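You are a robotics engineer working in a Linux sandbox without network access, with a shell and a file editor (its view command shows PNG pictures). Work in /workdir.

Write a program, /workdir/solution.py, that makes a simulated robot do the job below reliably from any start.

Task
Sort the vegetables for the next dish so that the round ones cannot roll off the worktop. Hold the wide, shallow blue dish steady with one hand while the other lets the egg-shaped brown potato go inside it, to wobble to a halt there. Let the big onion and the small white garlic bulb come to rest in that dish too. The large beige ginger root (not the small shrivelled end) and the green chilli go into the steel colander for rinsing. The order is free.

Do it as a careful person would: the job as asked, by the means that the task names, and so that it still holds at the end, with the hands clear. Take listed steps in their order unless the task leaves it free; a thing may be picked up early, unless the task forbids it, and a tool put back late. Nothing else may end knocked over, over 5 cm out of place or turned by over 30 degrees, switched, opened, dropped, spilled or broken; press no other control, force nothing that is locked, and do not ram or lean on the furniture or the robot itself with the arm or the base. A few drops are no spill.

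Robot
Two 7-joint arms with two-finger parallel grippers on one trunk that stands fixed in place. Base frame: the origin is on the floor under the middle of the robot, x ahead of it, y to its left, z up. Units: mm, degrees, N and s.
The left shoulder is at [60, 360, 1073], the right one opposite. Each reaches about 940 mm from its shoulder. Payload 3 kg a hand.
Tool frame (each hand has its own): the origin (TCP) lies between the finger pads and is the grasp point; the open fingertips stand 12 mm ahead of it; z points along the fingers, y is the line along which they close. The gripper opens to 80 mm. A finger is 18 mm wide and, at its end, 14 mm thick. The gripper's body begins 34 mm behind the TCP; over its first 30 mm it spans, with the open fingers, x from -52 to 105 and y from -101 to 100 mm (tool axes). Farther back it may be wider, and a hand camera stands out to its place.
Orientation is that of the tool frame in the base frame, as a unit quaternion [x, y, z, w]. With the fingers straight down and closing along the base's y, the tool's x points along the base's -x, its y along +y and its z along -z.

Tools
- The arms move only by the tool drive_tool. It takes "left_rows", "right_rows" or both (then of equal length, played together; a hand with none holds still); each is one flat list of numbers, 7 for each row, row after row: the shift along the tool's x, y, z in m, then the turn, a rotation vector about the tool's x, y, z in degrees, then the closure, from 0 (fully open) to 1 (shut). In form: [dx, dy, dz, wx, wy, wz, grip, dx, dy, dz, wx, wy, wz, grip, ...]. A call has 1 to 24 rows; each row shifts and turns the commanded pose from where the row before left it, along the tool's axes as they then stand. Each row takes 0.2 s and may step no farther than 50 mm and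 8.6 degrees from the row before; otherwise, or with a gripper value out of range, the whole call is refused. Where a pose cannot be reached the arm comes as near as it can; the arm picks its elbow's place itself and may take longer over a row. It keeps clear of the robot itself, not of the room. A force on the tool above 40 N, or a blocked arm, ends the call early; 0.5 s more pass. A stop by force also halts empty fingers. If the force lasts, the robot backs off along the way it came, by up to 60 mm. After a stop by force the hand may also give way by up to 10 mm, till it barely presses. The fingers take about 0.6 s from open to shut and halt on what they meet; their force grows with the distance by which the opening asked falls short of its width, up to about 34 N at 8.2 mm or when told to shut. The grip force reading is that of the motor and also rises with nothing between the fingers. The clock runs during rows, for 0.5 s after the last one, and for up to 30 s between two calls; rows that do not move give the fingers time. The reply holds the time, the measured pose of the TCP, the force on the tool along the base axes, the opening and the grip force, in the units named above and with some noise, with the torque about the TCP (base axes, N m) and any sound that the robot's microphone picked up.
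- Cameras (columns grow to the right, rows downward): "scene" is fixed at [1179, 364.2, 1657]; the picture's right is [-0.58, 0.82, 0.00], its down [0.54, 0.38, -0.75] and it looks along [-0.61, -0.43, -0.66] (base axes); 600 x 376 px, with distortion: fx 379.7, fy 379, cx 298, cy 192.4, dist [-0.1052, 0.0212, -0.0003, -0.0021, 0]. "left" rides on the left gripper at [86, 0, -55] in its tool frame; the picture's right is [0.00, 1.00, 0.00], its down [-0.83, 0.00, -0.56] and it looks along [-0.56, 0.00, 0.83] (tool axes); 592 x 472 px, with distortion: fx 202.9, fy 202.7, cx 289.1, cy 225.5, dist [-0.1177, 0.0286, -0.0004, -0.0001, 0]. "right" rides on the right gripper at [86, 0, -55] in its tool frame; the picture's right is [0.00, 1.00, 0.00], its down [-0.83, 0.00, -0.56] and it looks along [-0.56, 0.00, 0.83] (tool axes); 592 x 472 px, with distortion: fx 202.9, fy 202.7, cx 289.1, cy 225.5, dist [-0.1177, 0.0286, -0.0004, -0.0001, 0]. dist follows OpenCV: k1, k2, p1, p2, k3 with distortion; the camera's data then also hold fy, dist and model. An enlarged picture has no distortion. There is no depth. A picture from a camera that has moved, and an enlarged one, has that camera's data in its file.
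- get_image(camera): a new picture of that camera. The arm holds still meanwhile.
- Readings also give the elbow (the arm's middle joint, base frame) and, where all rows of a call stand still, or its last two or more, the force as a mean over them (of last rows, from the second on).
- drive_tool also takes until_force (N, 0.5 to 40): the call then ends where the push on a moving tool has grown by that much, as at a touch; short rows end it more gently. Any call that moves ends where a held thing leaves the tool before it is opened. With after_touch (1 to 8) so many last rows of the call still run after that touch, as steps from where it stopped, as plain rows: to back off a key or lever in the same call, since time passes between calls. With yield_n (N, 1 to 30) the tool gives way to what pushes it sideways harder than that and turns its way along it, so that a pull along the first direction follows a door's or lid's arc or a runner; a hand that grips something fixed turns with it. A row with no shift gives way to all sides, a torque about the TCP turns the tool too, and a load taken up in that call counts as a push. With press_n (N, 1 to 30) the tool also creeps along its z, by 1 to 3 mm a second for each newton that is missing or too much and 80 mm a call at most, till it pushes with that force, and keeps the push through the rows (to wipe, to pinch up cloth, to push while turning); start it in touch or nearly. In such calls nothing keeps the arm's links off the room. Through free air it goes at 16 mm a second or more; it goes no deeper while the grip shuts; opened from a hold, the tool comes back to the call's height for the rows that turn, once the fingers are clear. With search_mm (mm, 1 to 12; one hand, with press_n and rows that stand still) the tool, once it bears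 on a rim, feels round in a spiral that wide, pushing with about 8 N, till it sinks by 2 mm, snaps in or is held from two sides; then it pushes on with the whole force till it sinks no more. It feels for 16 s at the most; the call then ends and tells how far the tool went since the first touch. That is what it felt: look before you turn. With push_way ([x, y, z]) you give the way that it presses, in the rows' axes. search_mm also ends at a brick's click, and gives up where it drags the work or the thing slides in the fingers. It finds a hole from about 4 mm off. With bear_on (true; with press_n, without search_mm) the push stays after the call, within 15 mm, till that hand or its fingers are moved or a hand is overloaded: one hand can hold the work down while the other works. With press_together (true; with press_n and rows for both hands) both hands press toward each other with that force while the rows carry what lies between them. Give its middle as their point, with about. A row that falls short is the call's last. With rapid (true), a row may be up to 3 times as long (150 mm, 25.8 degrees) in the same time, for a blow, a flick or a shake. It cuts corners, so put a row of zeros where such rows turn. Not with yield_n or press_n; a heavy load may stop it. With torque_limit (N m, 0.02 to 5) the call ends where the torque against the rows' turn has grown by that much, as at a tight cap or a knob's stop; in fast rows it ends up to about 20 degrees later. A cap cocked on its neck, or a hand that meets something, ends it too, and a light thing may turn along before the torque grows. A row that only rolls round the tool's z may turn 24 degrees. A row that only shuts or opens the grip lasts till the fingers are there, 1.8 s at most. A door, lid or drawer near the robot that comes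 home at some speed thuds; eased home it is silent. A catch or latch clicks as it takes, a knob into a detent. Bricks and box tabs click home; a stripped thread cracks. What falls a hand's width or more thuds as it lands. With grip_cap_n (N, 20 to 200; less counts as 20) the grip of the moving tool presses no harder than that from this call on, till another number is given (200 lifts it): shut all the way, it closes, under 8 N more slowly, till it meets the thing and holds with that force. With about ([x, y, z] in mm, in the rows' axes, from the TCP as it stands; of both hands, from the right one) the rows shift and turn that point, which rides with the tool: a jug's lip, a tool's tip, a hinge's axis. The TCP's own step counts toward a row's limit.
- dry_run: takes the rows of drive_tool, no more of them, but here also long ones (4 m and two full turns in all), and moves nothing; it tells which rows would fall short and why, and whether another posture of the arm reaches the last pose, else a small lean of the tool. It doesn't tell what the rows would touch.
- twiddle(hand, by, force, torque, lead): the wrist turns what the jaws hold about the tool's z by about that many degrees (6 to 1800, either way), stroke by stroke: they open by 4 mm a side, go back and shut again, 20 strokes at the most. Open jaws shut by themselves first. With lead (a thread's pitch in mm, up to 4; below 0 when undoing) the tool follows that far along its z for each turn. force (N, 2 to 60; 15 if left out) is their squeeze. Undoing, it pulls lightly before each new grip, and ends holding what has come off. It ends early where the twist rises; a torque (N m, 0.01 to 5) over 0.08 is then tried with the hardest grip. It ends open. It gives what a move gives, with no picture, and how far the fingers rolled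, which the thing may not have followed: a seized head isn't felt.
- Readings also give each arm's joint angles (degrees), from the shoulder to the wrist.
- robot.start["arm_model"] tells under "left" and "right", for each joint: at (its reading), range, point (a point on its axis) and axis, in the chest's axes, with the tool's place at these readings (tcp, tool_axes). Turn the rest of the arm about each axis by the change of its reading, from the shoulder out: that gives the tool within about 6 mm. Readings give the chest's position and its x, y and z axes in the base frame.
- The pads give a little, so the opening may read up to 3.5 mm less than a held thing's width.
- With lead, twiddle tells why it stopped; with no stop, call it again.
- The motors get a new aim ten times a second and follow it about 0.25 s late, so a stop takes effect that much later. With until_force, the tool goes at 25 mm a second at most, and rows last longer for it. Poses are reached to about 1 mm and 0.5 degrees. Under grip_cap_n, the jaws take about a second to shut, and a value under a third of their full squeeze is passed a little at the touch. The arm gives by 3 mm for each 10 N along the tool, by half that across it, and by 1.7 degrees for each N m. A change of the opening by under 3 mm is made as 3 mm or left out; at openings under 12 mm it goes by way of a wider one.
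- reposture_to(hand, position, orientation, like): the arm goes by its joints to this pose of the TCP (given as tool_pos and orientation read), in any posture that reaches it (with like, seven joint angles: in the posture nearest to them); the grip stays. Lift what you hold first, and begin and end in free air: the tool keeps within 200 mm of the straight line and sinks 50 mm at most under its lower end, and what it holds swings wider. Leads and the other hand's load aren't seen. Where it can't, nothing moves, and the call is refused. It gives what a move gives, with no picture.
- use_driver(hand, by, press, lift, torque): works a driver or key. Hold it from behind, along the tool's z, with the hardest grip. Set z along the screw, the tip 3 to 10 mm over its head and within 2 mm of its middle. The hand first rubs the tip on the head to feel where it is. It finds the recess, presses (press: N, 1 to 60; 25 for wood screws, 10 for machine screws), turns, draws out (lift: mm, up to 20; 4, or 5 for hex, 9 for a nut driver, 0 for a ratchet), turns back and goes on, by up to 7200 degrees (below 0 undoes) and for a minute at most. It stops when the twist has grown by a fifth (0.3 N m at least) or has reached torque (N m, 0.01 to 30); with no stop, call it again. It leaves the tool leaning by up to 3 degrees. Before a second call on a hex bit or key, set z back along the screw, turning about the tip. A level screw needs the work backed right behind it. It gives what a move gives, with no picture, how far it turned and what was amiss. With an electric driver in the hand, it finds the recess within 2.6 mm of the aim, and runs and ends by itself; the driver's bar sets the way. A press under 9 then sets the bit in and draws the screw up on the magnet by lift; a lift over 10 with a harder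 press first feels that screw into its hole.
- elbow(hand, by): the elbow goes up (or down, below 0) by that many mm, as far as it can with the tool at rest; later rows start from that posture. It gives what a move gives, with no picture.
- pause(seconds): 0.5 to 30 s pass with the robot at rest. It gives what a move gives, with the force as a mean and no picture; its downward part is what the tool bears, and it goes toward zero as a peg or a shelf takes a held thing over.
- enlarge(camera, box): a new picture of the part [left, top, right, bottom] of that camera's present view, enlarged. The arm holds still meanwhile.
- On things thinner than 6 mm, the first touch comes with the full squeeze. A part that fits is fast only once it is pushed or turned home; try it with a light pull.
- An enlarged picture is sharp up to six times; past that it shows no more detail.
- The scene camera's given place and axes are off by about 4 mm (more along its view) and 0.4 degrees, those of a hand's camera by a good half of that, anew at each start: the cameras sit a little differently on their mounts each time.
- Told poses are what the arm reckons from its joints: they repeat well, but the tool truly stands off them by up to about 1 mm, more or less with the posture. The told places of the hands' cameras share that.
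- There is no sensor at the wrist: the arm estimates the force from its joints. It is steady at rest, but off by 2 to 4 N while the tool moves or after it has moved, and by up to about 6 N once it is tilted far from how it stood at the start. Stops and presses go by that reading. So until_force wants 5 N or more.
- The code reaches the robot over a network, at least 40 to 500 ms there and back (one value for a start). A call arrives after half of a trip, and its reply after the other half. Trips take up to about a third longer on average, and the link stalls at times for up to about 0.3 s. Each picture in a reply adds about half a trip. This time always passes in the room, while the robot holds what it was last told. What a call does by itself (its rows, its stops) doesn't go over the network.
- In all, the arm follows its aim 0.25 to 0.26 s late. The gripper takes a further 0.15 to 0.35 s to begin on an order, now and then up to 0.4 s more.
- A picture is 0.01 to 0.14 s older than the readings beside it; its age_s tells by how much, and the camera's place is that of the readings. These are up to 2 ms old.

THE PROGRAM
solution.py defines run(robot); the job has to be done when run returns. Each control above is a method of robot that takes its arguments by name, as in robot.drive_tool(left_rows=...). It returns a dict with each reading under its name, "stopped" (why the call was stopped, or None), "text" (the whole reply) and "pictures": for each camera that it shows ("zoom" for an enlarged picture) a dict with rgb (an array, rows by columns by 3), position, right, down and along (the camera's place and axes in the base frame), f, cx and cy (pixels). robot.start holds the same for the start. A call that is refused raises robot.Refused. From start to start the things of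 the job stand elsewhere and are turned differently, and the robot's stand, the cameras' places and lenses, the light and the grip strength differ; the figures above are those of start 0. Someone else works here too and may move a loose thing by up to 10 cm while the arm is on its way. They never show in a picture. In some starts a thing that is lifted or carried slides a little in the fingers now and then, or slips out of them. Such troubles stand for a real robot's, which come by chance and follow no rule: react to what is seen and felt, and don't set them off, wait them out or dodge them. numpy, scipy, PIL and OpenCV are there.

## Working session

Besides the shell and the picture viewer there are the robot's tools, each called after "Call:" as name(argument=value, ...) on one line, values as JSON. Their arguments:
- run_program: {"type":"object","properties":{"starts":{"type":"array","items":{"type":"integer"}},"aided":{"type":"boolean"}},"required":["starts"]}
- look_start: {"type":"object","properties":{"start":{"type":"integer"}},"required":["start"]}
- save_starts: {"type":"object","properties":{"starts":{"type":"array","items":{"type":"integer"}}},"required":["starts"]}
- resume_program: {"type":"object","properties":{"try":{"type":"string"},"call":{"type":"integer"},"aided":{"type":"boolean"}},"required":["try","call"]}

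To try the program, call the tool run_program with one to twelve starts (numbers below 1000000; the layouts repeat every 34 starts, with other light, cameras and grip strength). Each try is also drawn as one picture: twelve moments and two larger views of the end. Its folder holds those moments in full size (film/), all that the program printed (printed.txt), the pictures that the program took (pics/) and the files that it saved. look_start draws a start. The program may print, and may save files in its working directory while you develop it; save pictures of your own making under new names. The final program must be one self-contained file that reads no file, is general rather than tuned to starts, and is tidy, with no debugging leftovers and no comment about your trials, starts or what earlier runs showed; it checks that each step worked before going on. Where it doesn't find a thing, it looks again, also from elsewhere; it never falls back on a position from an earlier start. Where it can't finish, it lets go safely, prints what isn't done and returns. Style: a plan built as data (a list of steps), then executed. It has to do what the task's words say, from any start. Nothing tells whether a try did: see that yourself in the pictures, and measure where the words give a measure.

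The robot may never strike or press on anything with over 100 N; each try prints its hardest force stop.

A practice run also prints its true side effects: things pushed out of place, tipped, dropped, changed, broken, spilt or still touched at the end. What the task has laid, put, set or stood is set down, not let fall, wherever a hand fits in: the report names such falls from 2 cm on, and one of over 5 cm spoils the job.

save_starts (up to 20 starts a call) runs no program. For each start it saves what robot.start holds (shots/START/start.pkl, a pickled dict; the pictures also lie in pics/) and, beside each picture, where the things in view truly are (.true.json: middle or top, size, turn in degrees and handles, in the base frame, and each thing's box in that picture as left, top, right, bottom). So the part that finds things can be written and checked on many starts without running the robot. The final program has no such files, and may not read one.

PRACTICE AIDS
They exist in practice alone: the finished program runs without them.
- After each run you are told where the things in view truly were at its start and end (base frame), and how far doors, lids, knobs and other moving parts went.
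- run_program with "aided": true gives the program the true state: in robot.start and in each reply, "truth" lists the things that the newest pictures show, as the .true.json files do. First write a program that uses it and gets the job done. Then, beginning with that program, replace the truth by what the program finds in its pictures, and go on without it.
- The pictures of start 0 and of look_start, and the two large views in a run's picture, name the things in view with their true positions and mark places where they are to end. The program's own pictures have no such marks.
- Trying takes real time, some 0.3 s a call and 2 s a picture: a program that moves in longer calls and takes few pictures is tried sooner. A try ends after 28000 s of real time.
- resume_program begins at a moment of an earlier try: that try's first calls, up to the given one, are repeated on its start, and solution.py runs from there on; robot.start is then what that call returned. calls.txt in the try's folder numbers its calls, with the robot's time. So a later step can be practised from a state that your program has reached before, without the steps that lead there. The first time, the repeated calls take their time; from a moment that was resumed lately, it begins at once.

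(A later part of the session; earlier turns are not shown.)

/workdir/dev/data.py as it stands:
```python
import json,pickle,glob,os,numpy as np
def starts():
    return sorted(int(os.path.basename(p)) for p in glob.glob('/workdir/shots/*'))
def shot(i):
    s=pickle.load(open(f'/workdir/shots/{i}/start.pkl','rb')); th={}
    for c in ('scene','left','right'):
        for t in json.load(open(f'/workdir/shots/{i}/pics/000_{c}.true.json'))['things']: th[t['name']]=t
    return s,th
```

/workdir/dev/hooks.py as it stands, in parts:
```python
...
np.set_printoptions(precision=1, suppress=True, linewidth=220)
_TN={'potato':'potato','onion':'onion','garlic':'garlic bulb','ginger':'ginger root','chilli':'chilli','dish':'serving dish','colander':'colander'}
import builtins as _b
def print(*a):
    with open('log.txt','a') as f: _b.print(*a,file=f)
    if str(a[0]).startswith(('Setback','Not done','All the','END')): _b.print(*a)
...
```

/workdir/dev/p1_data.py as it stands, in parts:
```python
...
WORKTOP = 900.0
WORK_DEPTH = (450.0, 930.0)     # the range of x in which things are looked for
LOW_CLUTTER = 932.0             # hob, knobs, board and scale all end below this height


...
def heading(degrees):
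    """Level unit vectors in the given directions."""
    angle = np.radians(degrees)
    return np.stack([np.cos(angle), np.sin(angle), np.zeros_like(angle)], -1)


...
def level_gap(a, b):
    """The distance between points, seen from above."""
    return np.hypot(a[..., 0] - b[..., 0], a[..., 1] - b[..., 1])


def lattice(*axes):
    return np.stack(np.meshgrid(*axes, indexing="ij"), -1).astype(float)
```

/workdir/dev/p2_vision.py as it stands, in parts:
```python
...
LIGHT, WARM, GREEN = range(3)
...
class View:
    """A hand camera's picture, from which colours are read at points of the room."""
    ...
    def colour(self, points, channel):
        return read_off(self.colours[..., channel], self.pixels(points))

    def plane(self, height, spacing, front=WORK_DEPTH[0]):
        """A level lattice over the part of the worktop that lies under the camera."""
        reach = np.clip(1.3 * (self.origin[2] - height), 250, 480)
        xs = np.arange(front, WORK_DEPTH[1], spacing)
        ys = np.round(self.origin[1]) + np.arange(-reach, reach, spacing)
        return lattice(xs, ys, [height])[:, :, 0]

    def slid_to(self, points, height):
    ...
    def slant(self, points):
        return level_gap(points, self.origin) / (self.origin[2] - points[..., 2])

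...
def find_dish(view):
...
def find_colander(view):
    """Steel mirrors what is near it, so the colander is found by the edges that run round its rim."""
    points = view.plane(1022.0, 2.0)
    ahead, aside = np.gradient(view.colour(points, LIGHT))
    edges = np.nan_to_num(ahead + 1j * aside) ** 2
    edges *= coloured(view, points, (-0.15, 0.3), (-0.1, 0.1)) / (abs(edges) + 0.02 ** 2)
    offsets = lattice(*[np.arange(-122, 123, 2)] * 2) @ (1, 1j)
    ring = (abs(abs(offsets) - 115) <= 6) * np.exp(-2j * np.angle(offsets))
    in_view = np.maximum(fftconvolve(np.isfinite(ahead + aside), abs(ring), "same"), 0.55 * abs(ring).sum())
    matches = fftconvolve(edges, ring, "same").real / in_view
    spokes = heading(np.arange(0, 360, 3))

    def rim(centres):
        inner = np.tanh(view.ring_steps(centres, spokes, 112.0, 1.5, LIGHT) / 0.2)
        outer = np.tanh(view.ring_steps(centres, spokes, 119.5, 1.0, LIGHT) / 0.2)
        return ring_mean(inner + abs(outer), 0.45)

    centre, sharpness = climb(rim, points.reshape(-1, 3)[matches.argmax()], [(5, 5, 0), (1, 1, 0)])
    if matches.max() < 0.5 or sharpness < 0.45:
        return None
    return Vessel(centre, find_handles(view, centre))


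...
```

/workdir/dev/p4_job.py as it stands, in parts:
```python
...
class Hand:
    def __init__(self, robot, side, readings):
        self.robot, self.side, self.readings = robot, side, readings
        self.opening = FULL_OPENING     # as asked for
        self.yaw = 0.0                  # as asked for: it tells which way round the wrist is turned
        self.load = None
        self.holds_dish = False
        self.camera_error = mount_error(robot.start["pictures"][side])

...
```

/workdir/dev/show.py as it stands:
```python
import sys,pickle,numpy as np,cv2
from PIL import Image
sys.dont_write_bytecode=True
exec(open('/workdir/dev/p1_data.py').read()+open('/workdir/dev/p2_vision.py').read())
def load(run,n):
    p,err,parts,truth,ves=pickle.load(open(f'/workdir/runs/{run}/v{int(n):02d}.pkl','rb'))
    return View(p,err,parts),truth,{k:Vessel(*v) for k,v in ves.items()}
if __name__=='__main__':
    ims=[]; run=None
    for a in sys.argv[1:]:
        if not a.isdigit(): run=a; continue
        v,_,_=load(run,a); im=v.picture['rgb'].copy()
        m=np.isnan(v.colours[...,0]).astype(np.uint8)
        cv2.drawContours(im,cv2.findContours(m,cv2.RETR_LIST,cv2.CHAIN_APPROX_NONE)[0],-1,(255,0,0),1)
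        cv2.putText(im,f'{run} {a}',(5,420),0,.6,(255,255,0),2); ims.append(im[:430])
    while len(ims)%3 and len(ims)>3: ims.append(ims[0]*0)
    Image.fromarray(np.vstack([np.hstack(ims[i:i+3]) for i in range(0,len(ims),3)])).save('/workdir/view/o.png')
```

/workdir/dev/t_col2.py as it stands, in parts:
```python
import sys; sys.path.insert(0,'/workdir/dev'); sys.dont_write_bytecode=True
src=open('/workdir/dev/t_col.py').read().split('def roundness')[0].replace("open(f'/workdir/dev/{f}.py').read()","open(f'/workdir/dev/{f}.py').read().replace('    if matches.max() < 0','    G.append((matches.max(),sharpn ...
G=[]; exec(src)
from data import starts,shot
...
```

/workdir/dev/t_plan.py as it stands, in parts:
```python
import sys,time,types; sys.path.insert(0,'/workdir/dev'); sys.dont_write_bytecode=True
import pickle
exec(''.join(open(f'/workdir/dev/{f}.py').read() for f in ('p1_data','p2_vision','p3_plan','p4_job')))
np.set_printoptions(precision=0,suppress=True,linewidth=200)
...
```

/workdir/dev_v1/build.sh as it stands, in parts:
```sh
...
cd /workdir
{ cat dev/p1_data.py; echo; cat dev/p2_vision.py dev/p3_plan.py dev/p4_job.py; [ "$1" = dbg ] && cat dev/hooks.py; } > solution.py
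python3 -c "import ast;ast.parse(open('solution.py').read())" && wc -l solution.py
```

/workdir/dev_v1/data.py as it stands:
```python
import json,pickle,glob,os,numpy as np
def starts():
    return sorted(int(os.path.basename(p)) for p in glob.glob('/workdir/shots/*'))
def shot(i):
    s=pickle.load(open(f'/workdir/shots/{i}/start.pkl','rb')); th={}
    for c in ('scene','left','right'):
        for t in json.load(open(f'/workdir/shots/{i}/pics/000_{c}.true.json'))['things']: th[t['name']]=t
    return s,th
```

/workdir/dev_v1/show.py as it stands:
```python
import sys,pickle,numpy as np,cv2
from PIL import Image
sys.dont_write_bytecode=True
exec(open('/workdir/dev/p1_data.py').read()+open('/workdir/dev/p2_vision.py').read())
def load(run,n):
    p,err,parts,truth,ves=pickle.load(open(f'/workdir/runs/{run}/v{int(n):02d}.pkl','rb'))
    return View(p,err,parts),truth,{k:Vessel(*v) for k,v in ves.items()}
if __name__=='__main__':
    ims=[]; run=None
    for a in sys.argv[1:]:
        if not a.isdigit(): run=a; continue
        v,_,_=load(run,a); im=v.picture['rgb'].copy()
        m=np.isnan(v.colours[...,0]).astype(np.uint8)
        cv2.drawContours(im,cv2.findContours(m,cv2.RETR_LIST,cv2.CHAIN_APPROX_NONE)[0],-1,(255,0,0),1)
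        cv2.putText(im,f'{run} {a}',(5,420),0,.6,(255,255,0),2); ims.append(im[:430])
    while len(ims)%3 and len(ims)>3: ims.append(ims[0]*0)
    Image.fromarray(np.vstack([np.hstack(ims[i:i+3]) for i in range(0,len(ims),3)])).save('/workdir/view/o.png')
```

```bash
cd /workdir && for s in 9 12 14; do grep -E "LOOK" runs/013_start$s/log.txt | tail -22 | head -8 | cut -c1-140; echo; done; grep -c . runs/013_start14/log.txt; grep -E "LOOK" runs/013_start14/log.txt | tail -16 | cut -c1-140
```

```text
LOOK v40 left onion~[0.7 1.8]
LOOK v43 left dish~[ 0.8 -0.2] onion@dis~[0.4 2.2] potato@dis~[ 1.3 -2.2]
LOOK v44 left dish~[ 0.5 -0.1] onion@dis~[0.5 2. ] potato@dis~[ 1.1 -2.1]
LOOK v45 right dish~[ 0.2 -0.3] onion@dis~[0.8 1.2] potato@dis~[ 0.8 -2.4]
LOOK v46 left dish~[-1.2  0.7] onion@dis~[-0.7  2.2]
LOOK v47 right colander~[0.2 0.2] dish~[-0.2 -0.2] garlic@col~[ -58.3 -433.6] potato@dis~[ 0.3 -2.3]
LOOK v48 right ginger@col~[5.2 3.8]
LOOK v49 right colander~[ 1.  -0.8]

LOOK v18 left dish~[-0.5 -1.4] garlic~[ 1.  -1.1] onion~[-1.9 -5.4] potato~[ 1. -5.]
LOOK v19 right dish~[-1.2  0. ] garlic~[0.2 1.1]
LOOK v20 left garlic~[ 0.2 -1.7] onion~[-2.7 -0. ] potato~[ 1.3 -1.5]
LOOK v21 right colander~[-1.2 -0.7] ginger@col~[1.1 5.1]
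LOOK v22 left dish~[-0.2 -1.2] garlic~[ 0.2 -0.5] potato~[-1.1 -4.2]
LOOK v23 left garlic~[ 0.2 -0.5]
LOOK v27 left dish~[ 0.5 -0.3] garlic@dis~[ 1.2 -1.6]
LOOK v28 left dish~[ 0.5 -0.4] garlic@dis~[ 1.2 -1.4]

LOOK v10 right dish~[ 0.  -0.8] ginger~[ 3.2 -2.8]
LOOK v11 right ginger~[ 3.2 -2.3]
LOOK v15 right colander~[-0.2 -1. ] ginger@col~[ 2.4 -2.7]
LOOK v16 right colander~[-0.2 -1. ] ginger@col~[ 2.3 -2.7]
LOOK v17 left garlic~[-1.2 -0.5] onion~[-4.8  0.8]
LOOK v18 left garlic~[-2.2 -0.2]
LOOK v22 left dish~[-0.5  0. ] garlic@dis~[-2.  -1.6]
LOOK v23 left dish~[-0.5 -0.1] garlic@dis~[-1.5 -1.3]

193
LOOK v22 left dish~[-0.5  0. ] garlic@dis~[-2.  -1.6]
LOOK v23 left dish~[-0.5 -0.1] garlic@dis~[-1.5 -1.3]
LOOK v24 right dish~[-0.2 -0.5] garlic@dis~[-0.7 -0.2]
LOOK v25 right dish~[-0.2 -0.5] garlic@dis~[-0.7 -0.2]
LOOK v27 left dish~[-0.2  0.5] onion~[-2.   5.2] potato~[-0.2 -1. ]
LOOK v28 left dish~[-0.2  0.5] potato~[-0.2 -0.3]
LOOK v33 left dish~[-0.5 -0.3] garlic@dis~[-5.7  0.3] potato@dis~[-3.5 -3.4]
LOOK v34 left dish~[-0.5 -0.1] garlic@dis~[-6.  -0.4] potato@dis~[-3.6 -3.7]
LOOK v35 left dish~[0.5 1.8] onion~[-0.8 -0.4]
LOOK v36 left onion~[-1.1 -0.9]
LOOK v39 left dish~[-0.5  0.6] onion@dis~[4.2 1.8] potato@dis~[-0.4 -5.8]
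LOOK v40 left dish~[-0.8  0.5] onion@dis~[4.1 1.9] potato@dis~[-0.4 -5.9]
LOOK v41 right dish~[-1.2 -0.5] onion@dis~[4.2 1.4] potato@dis~[-1.9 -5.1]
LOOK v42 left dish~[-0.2  1.5] onion@dis~[5.2 3.5]
LOOK v43 right colander~[-0.5 -1.6] dish~[ 0.  -1.8] garlic@dis~[-4.9 -8.2] potato@dis~[-0.7 -6.3]
LOOK v44 right dish~[-1.2 -0. ] onion@dis~[3.9 1.7] potato@dis~[-2.1 -4.8]
```

```bash
cd /workdir && sed -n '1,10p' runs/013_start15/log.txt | cut -c1-150 | sed 's/ j\[.*//'; python3 dev/show.py 013_start15 2 3 4 5 013_start9 43 45 013_start14 39 41 013_start12 44
```

```text
  #1 t2.6 l n9  -> [ 689.6  249.7 1169.4   -0.1    8.1    0.2] w80.0 g0.0 F[-0.4, 0.4, -0.1]
  #2 t4.5 r n6  -> [ 689.8 -350.2 1180.    -0.1    7.8    0.4] w80.0 g0.0 F[0.2, 2.1, -1.0]
LOOK v01 left dish~[ 0.2 -0.2] garlic~[0.5 0.3] onion~[-1.8 -2.4] potato~[-1.   2.6]
LOOK v02 right chilli~[-4.4  0.1] colander~[-0.2  0.7] dish~[-1.   0.8] ginger~[1.8 2.1]
== Step(vegetable='chilli', vessel='colander', seat=None, steadied=False)
choose_grasp right ['chilli'] [ 593.4 -237.6  917.4  -15.   -10.     0. ] open 37 cost 19.6 w 16.972451310830134 (0.1s)
choose_grasp right ['chilli'] [ 593.4 -237.6  917.4  -15.   -10.     0. ] open 37 cost 19.6 w 16.972451310830134 (0.1s)
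  #5 t8.9 r n7  -> [ 592.9 -236.5 1065.8  -14.9   -9.7   -0.3] w80.0 g0.0 F[0.0, 0.0, 0.8]
   truth moved colander [ 680. -430.  962.] [ 686. -377.  962.] tilt 0
LOOK v03 right chilli~[-6.9  1.2]
```

View /workdir/view/o.png

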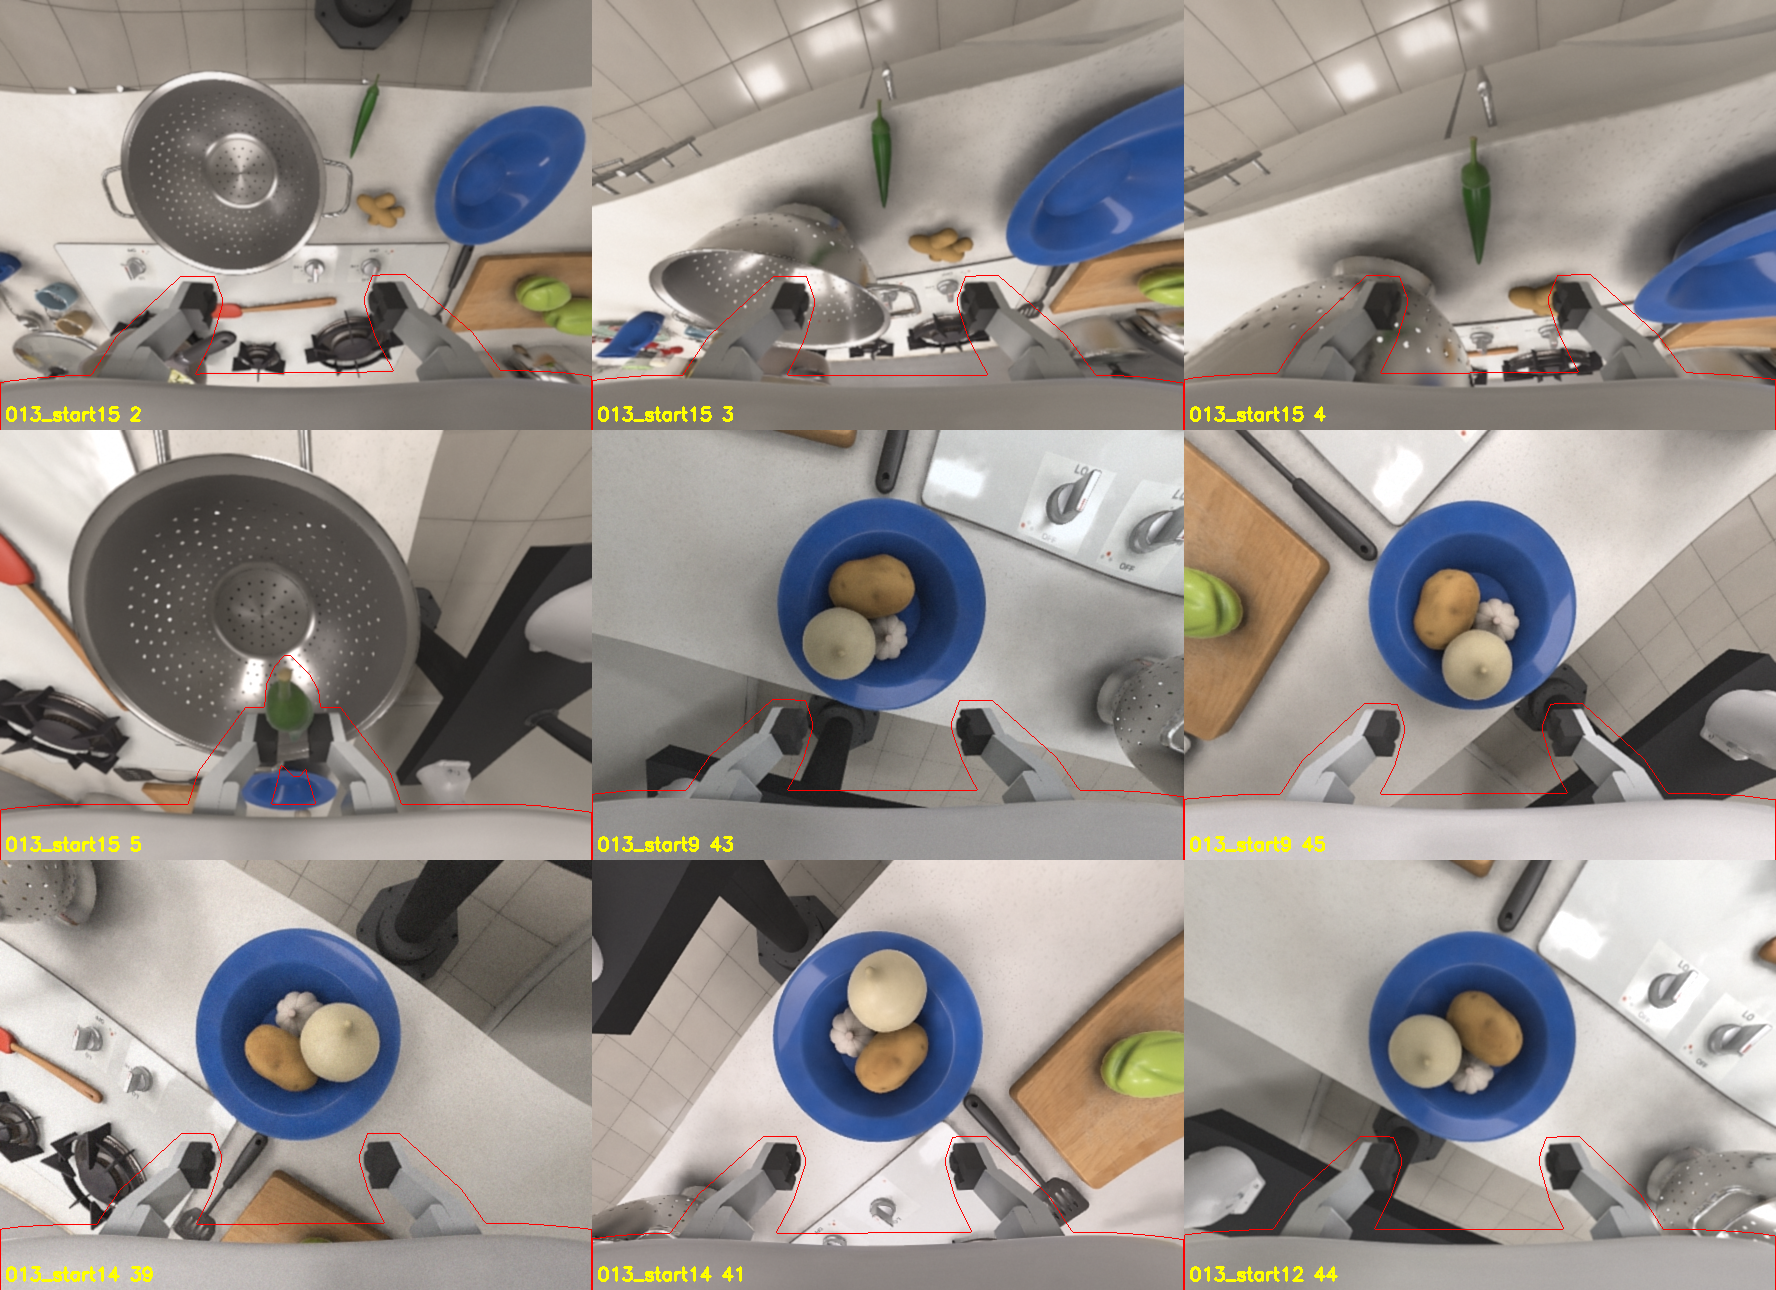

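```bash
cd /workdir && python3 - <<'EOF'
def sub(path, old, new, count=1):
    s=open(path).read(); assert s.count(old)>=1, (path, old[:60]); open(path,'w').write(s.replace(old,new,count))
sub('dev/p2_vision.py','''        reach = np.clip(1.3 * (self.origin[2] - height), 250, 480)
        xs = np.arange(front, WORK_DEPTH[1], spacing)
        ys = np.round(self.origin[1]) + np.arange(-reach, reach, spacing)
        return lattice(xs, ys, [height])[:, :, 0]
''','''        reach = max(2.2 * (self.origin[2] - height) - 100, 250)
        ends = np.clip(self.origin[1] + np.array([-reach, reach]), *WORK_WIDTH).round()
        return lattice(np.arange(front, WORK_DEPTH[1], spacing), np.arange(*ends, spacing), [height])[:, :, 0]
''')
sub('dev/p1_data.py','''WORK_DEPTH = (450.0, 930.0)     # the range of x in which things are looked for
''','''WORK_DEPTH = (450.0, 930.0)     # the range of x in which things are looked for
WORK_WIDTH = (-900.0, 660.0)    # and the range of y
''')
EOF
cat > dev/t_scene.py <<'EOF'
import sys,time; sys.path.insert(0,'/workdir/dev'); sys.dont_write_bytecode=True
G=[]
exec(''.join(open(f'/workdir/dev/{f}.py').read() for f in ('p1_data','p2_vision')).replace('    if matches.max() < 0','    G.append((matches.max(),sharpness,centre))\n    if matches.max() < 0'))
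np.set_printoptions(precision=1,suppress=True,linewidth=200)
from data import starts,shot
nd=nc=0
for i in starts():
    s,th=shot(i); p=s['pictures']['scene']; t=time.time(); v=View(p,np.zeros(3),[])
    d=find_dish(v); c=find_colander(v); nd+=d is not None; nc+=c is not None
    tc=np.array([*th['colander']['centre'][:2],1022.]); td=np.array(th['serving dish']['centre'])
    share=np.isfinite(v.colour(tc+116*heading(np.arange(0,360,5.)),LIGHT)).mean()
    if i<20 or c is None or d is None or level_gap(c.centre,tc)>15 or level_gap(d.centre,td)>15:
        print(i,v.origin.round(),'dish',d and (d.centre-td)[:2],'col',(G[-1][2]-tc)[:2],'m %.2f sh %.2f share %.2f slant %.2f'%(G[-1][0],G[-1][1],share,v.slant(tc)),round(time.time()-t,2))
print(nd,nc,len(starts()))
EOF
python3 dev/t_scene.py | tail -62
```

```text
0 [1179.  364. 1657.] dish [-12.2  -6.2] col [ -9.5 -15. ] m 0.69 sh 0.74 share 1.00 slant 1.59 0.14
1 [ 358. -940. 1682.] dish [-4.   5.2] col [-6.8  2.2] m 0.72 sh 1.08 share 1.00 slant 0.79 0.1
2 [ 690. -816. 1801.] dish None col [6. 1.] m 0.73 sh 0.86 share 1.00 slant 0.49 0.12
3 [ 587. -993. 1598.] dish None col [11.8  4.5] m 0.69 sh 0.78 share 1.00 slant 0.89 0.09
4 [1359.  383. 1639.] dish [6.5 4.5] col [5.2 7. ] m 0.59 sh 0.62 share 1.00 slant 1.92 0.13
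5 [ 992. -775. 2259.] dish None col [7.  4.8] m 0.80 sh 0.80 share 1.00 slant 0.35 0.11
6 [1228.  313. 1740.] dish [8.8 3.2] col [12.  7.] m 0.61 sh 0.69 share 1.00 slant 1.40 0.13
7 [1240.  413. 1674.] dish [-6.2 -6.2] col [ -3.  -11.5] m 0.71 sh 0.67 share 1.00 slant 1.58 0.12
8 [1064.  347. 1936.] dish None col [ 6.  -7.2] m 0.79 sh 0.86 share 1.00 slant 0.95 0.13
9 [1378.  134. 1760.] dish [2.  2.5] col [1. 4.] m 0.66 sh 0.79 share 1.00 slant 1.21 0.13
10 [ 735. -907. 1776.] dish None col [-6.5 -1.5] m 0.75 sh 0.82 share 1.00 slant 0.52 0.13
11 [ 746. -957. 1818.] dish None col [ 0.2 -5.5] m 0.76 sh 0.86 share 1.00 slant 0.46 0.11
12 [1167.  219. 1859.] dish [-15.   -4.8] col [-14.5  -8.8] m 0.78 sh 0.86 share 1.00 slant 1.02 0.14
13 [1203.  335. 1888.] dish [-3.2  3. ] col [ 0.2 -0.2] m 0.76 sh 0.75 share 1.00 slant 1.14 0.12
14 [  569. -1004.  1569.] dish None col [-3.2 -9.2] m 0.57 sh 0.87 share 1.00 slant 0.97 0.09
15 [1213.  455. 1806.] dish [-10.   5.] col [-7.  4.] m 0.68 sh 0.78 share 1.00 slant 1.32 0.12
16 [1232.  233. 1770.] dish [-1.8 -2. ] col [ 0.2 -3.5] m 0.71 sh 0.86 share 1.00 slant 1.25 0.14
17 [ 144. -800. 1740.] dish [4.  4.5] col [7. 4.] m 0.73 sh 1.00 share 1.00 slant 0.81 0.12
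18 [1029.  449. 1905.] dish None col [  1.2 -11. ] m 0.82 sh 0.83 share 1.00 slant 1.12 0.13
19 [1195.  470. 2132.] dish None col [-13.8   2.8] m 0.69 sh 0.63 share 1.00 slant 1.04 0.12
35 [1148.  413. 1811.] dish None col [-5.5  5.2] m 0.67 sh 0.65 share 1.00 slant 1.33 0.12
36 [1257.  382. 1771.] dish [14.2  8.8] col [20.  10.8] m 0.63 sh 0.75 share 1.00 slant 1.33 0.14
38 [ 850. -904. 1839.] dish None col [-6.2  1.5] m 0.76 sh 0.81 share 1.00 slant 0.42 0.13
40 [1120.  415. 1763.] dish [-12.   11.5] col [-14.2  11.2] m 0.71 sh 0.75 share 1.00 slant 1.41 0.13
44 [ 168. -957. 1589.] dish None col [4.8 1.8] m 0.67 sh 0.88 share 1.00 slant 1.11 0.1
45 [   13. -1271.  1838.] dish None col [-1.  6.] m 0.70 sh 0.73 share 1.00 slant 1.14 0.11
46 [1116.  295. 1855.] dish None col [-1.2  5.5] m 0.74 sh 0.75 share 1.00 slant 1.07 0.13
50 [ 816. -720. 1899.] dish None col [5.8 5.2] m 0.76 sh 0.89 share 1.00 slant 0.35 0.13
51 [ 827. -687. 1909.] dish None col [ 0.  -9.2] m 0.80 sh 0.91 share 1.00 slant 0.32 0.12
52 [ 644. -947. 1663.] dish None col [-3.5 -5.5] m 0.69 sh 0.97 share 1.00 slant 0.73 0.11
53 [1180.  398. 1686.] dish [ 7. 14.] col [11.5 21.5] m 0.55 sh 0.63 share 1.00 slant 1.64 0.12
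68 [  82. -865. 1607.] dish None col [10.  1.] m 0.72 sh 0.79 share 1.00 slant 1.15 0.11
71 [ 826. -925. 2171.] dish None col [-2.2 -3. ] m 0.76 sh 0.83 share 1.00 slant 0.42 0.12
73 [ 708. -963. 1635.] dish None col [2.5 5. ] m 0.67 sh 0.81 share 1.00 slant 0.79 0.1
74 [ 780. -735. 1939.] dish None col [-7.  -0.5] m 0.80 sh 0.97 share 1.00 slant 0.25 0.13
75 [ 892. -738. 1878.] dish None col [0. 5.] m 0.80 sh 0.91 share 1.00 slant 0.36 0.12
76 [ 649. -940. 1638.] dish None col [-6.5 -1.8] m 0.62 sh 0.83 share 1.00 slant 0.83 0.11
79 [ 784. -778. 1987.] dish None col [  6.  -10.8] m 0.83 sh 0.86 share 1.00 slant 0.23 0.11
82 [ 860.  438. 1895.] dish None col [  2.2 -12.2] m 0.83 sh 0.82 share 1.00 slant 1.08 0.13
83 [1101.  378. 1940.] dish None col [-12.5  -5.2] m 0.82 sh 0.84 share 1.00 slant 0.99 0.12
86 [ 593. -937. 1714.] dish None col [ 7.  -3.2] m 0.77 sh 0.96 share 1.00 slant 0.67 0.12
87 [ 658. -845. 1852.] dish None col [-5.2  0.5] m 0.77 sh 0.92 share 1.00 slant 0.39 0.12
102 [ 843.  438. 1844.] dish None col [0.8 5.5] m 0.75 sh 0.70 share 1.00 slant 1.15 0.13
103 [  22. -692. 1766.] dish [13.2  6.2] col [15.2  3.2] m 0.80 sh 0.84 share 1.00 slant 0.91 0.12
106 [  183. -1306.  1833.] dish None col [6.8 2.2] m 0.69 sh 0.79 share 1.00 slant 1.08 0.12
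107 [1041.  343. 1926.] dish None col [3. 8.] m 0.76 sh 0.80 share 1.00 slant 0.99 0.13
109 [ 905.  455. 1896.] dish None col [-7.8 -2.5] m 0.81 sh 0.78 share 1.00 slant 1.09 0.12
110 [1097.  512. 1854.] dish None col [ 0.8 -8. ] m 0.74 sh 0.76 share 1.00 slant 1.24 0.14
111 [1179.  248. 1922.] dish None col [ 0. -6.] m 0.79 sh 0.78 share 1.00 slant 0.95 0.12
113 [1054. -992. 1627.] dish None col [-3.8  0.2] m 0.66 sh 0.67 share 1.00 slant 0.92 0.11
115 [ 781. -946. 1744.] dish None col [-8.5  3. ] m 0.74 sh 0.82 share 1.00 slant 0.61 0.12
116 [ 618. -763. 1862.] dish None col [ 2.8 -0.8] m 0.78 sh 1.00 share 1.00 slant 0.34 0.13
117 [  486. -1480.  2189.] dish None col [ 7.8 -7. ] m 0.69 sh 0.74 share 1.00 slant 0.91 0.12
119 [ 837. -671. 1883.] dish None col [-4.  -4.5] m 0.80 sh 0.91 share 1.00 slant 0.33 0.12
121 [1001.  379. 1846.] dish None col [ 0. -1.] m 0.74 sh 0.74 share 1.00 slant 1.20 0.13
40 80 80
```

```bash
cd /workdir; ls; ls dev runs; cat dev/build.sh; cat dev/p1_data.py
```

```text
dev
dev_v1
pics
runs
shots
solution.py
start0
view
dev:
build.sh
data.py
e1.py
e2.py
e3.py
e4.py
geo.py
hooks.py
lib0.py
lib0q.py
mont.py
p1_data.py
p2_vision.py
p3_plan.py
p4_job.py
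pads.py
show.py
stats.py
t_col.py
t_col2.py
t_g2.py
t_g3.py
t_gar.py
t_ov.py
t_pad.py
t_plan.py
t_scene.py
t_vis.py
table.py

runs:
002_start14
003_start16
004_start0
008_start104
008_start105
008_start117
008_start119
008_start37
008_start51
008_start69
008_start85
009_start0
010_start0
011_start1
011_start2
011_start3
011_start4
012_start3
012_start5
012_start6
012_start7
013_start10
013_start11
013_start12
013_start13
013_start14
013_start15
013_start8
013_start9
#!/bin/sh
cd /workdir
{ cat dev/p1_data.py; echo; cat dev/p2_vision.py dev/p3_plan.py dev/p4_job.py; [ "$1" = dbg ] && cat dev/hooks.py; } > solution.py
python3 -c "import ast;ast.parse(open('solution.py').read())" && wc -l solution.py
"""Sort the vegetables: the round ones into the blue dish, ginger and chilli into the colander.

The hand cameras find everything. What they see is drawn into a height map, over which the
hand's poses are chosen. Units are mm, degrees and N. A pose is (x, y, z, yaw, pitch, roll) of
the TCP in the base frame; with all angles zero the fingers point down and close along y.
"""
from contextlib import suppress
from dataclasses import dataclass, field

import cv2
import numpy as np
from scipy import ndimage
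from scipy.signal import fftconvolve
from scipy.spatial.transform import Rotation


# ---------------------------------------------------------------------------------- the plan

@dataclass(frozen=True)
class Step:
    vegetable: str
    vessel: str
    seat: tuple = None          # its place from the vessel's middle; the lowest free one if None
    steadied: bool = False      # the other hand holds the vessel meanwhile


# The garlic goes to one side of the dish's floor and stops the potato from taking all of it.
PLAN = [
    Step("chilli", "colander"),
    Step("ginger", "colander"),
    Step("garlic", "dish", seat=(-30, -6)),
    Step("potato", "dish", steadied=True),
    Step("onion", "dish"),
]


# ------------------------------------------------------------------ what the things are like

WORKTOP = 900.0
WORK_DEPTH = (450.0, 930.0)     # the range of x in which things are looked for
WORK_WIDTH = (-900.0, 660.0)    # and the range of y
LOW_CLUTTER = 932.0             # hob, knobs, board and scale all end below this height


@dataclass(frozen=True)
class Kind:
    """A vegetable. Its colours are log ratios, taken against the worktop's."""
    shape: str                  # "ball", "egg" or "flat"
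    warm: tuple                 # range of red over blue
    green: tuple                # range of green over red and blue
    core: tuple                 # range of the radius of the largest circle in its outline
    length: tuple               # range of its outline's length
    waist: float                # height of its widest section
    top: float                  # height of its highest point
    grip: float                 # height of the TCP that takes it
    squeeze: float


KINDS = {
    "potato": Kind("egg", (0.33, 1.0), (0.04, 0.2), (23, 42), (62, 112), 26, 53, 29, 30),
    "onion": Kind("ball", (0.11, 0.36), (0.025, 0.12), (27, 46), (62, 100), 32, 78, 38, 30),
    "garlic": Kind("ball", (0.03, 0.16), (-0.03, 0.028), (27, 27), (54, 54), 15, 51, 21, 25),
    "ginger": Kind("flat", (0.30, 1.0), (0.04, 0.2), (10, 23), (68, 112), 13, 28, 20, 30),
    "chilli": Kind("flat", (-0.15, 0.45), (0.17, 1.5), (5, 14), (75, 140), 10, 22, 17, 20),
}

# The vessels' inner faces as (radius, height), from the middle to the rim.
PROFILES = {
    "dish": np.array([(0, 905), (47, 905), (80, 940), (115, 945)], float),
    "colander": np.array([(0, 915), (55, 915), (71, 926), (82, 939), (92, 954), (99, 969),
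                          (104.5, 984), (108.5, 998), (111, 1012), (112, 1025), (120, 1025)], float),
}
HANDLE_REACH, HANDLE_HALF_WIDTH = 151.0, 36.0
SPREAD = {"dish": 66, "colander": 0}        # how far from the middle a vegetable may be let go
WELL = {"dish": 78, "colander": 100}        # how far from the middle it may end

# How the dish is pinched by its rim, the hand leaning outward to leave room for the other.
RIM_RADIUS, RIM_HEIGHT, RIM_LEAN, RIM_OPENING, RIM_SQUEEZE = 96.0, 943.0, 30.0, 66.0, 20.0
RIM_WIDTHS = (10.0, 40.0)


# -------------------------------------------------------------------- what the robot is like

SIDES = {"left": 1, "right": -1}
OTHER = {"left": "right", "right": "left"}
FULL_OPENING = 80.0
RELEASE_GAP = 13.0              # by how much the fingers open to let a thing go
LOOK_HEIGHT = 1065.0            # of the TCP, with the fingers clear over the colander
SIGHT = 150.0                   # how far ahead of the TCP a vessel is best seen
SHOULDER = np.array([60.0, 360.0, 1073.0])
UPPER_ARM, FOREARM, WRIST_OFFSET, HAND_LENGTH = 326.6, 392.8, 88.0, 207.0

# Where each hand waits (the first pose), and from where it looks over the worktop.
LOOKOUTS = {
    "left": np.array([(690, 250, 1170, 0, 8, 0), (690, 60, 1130, 0, 0, 0),
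                      (720, 370, 1110, 0, 0, 0), (620, 220, 1220, 0, 8, 0)], float),
    "right": np.array([(690, -350, 1180, 0, 8, 0), (690, -170, 1130, 0, 0, 0),
                       (680, -600, 1180, 0, 5, 0), (620, -300, 1230, 0, 8, 0)], float),
}

# The top and outer edges of a fully open finger pad, along the hand camera's own axes.
PAD_OUTLINE = np.array([(36.5, 25.8, 91.4), (46.6, 26.1, 91.4), (53.1, 38.0, 91.4), (47.4, 48.6, 91.4)])


def block(xs, ys, zs, spacing=5.0, far_xs=None):
    """Points on the faces of a block whose extent in x may taper to far_xs."""
    counts = [int(np.ceil(abs(b - a) / spacing)) + 1 for a, b in (far_xs or xs, ys, zs)]
    unit = np.stack(np.meshgrid(*[np.linspace(0, 1, n) for n in counts]), -1).reshape(-1, 3)
    u, v, w = unit[((unit == 0) | (unit == 1)).any(1)].T
    low, high = np.outer(xs, 1 - w) + np.outer(far_xs or xs, w)
    return np.column_stack([low + u * (high - low), np.interp(v, (0, 1), ys), np.interp(w, (0, 1), zs)])


# The hand in its tool frame: the finger on the side of +y when shut, and all that is rigid.
FINGER = np.vstack([block((-9, 9), (0, 14), (12, -8), 4.5), block((-10, 10), (4, 20), (-8, -20)),
                    block((-11, 11), (6, 26), (-20, -34))])
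BODY_PARTS = [
    block((-17, 17), (-101, 101), (-34, -64), 6, far_xs=(-26, 26)),      # palm
    block((-26, 26), (-102, 102), (-64, -100), 9, far_xs=(-32, 32)),
    block((-52, -30), (-18, 18), (-37, -80), 7),                         # box on its back
    block((78, 100), (-12, 12), (-47, -60), 6, far_xs=(76, 106)),        # camera
    block((30, 106), (-12, 12), (-60, -100), 9),
    block((-36, 36), (-92, 92), (-105, -160), 14),                       # wrist
    block((-48, 48), (-48, 48), (-105, -290), 16),
]
BODY = np.vstack(BODY_PARTS)


class Setback(Exception):
    """A step didn't work, and may be tried again."""


def rotation(angles):
    """The tool's axes, as columns, for one or many (yaw, pitch, roll)."""
    turns = np.asarray(angles, float) * (1, 1, -1)
    return Rotation.from_euler("ZYX", turns, degrees=True).as_matrix() @ np.diag([-1.0, 1.0, -1.0])


def to_base(pose, points):
    return points @ rotation(pose[3:]).T + pose[:3]


def to_tool(pose, points):
    return (points - pose[:3]) @ rotation(pose[3:])


def at_height(poses, height):
    poses = poses.copy()
    poses[..., 2] = height
    return poses


def fingers(opening):
    finger = FINGER + (0, opening / 2, 0)
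    return [finger, finger * (1, -1, 1)]


def hand_points(opening):
    return np.vstack([*fingers(opening), BODY])


def heading(degrees):
    """Level unit vectors in the given directions."""
    angle = np.radians(degrees)
    return np.stack([np.cos(angle), np.sin(angle), np.zeros_like(angle)], -1)


def unit(vectors):
    return vectors / np.linalg.norm(vectors, axis=-1, keepdims=True)


def wrapped(degrees):
    return (degrees + 180) % 360 - 180


def level_gap(a, b):
    """The distance between points, seen from above."""
    return np.hypot(a[..., 0] - b[..., 0], a[..., 1] - b[..., 1])


def lattice(*axes):
    return np.stack(np.meshgrid(*axes, indexing="ij"), -1).astype(float)
```

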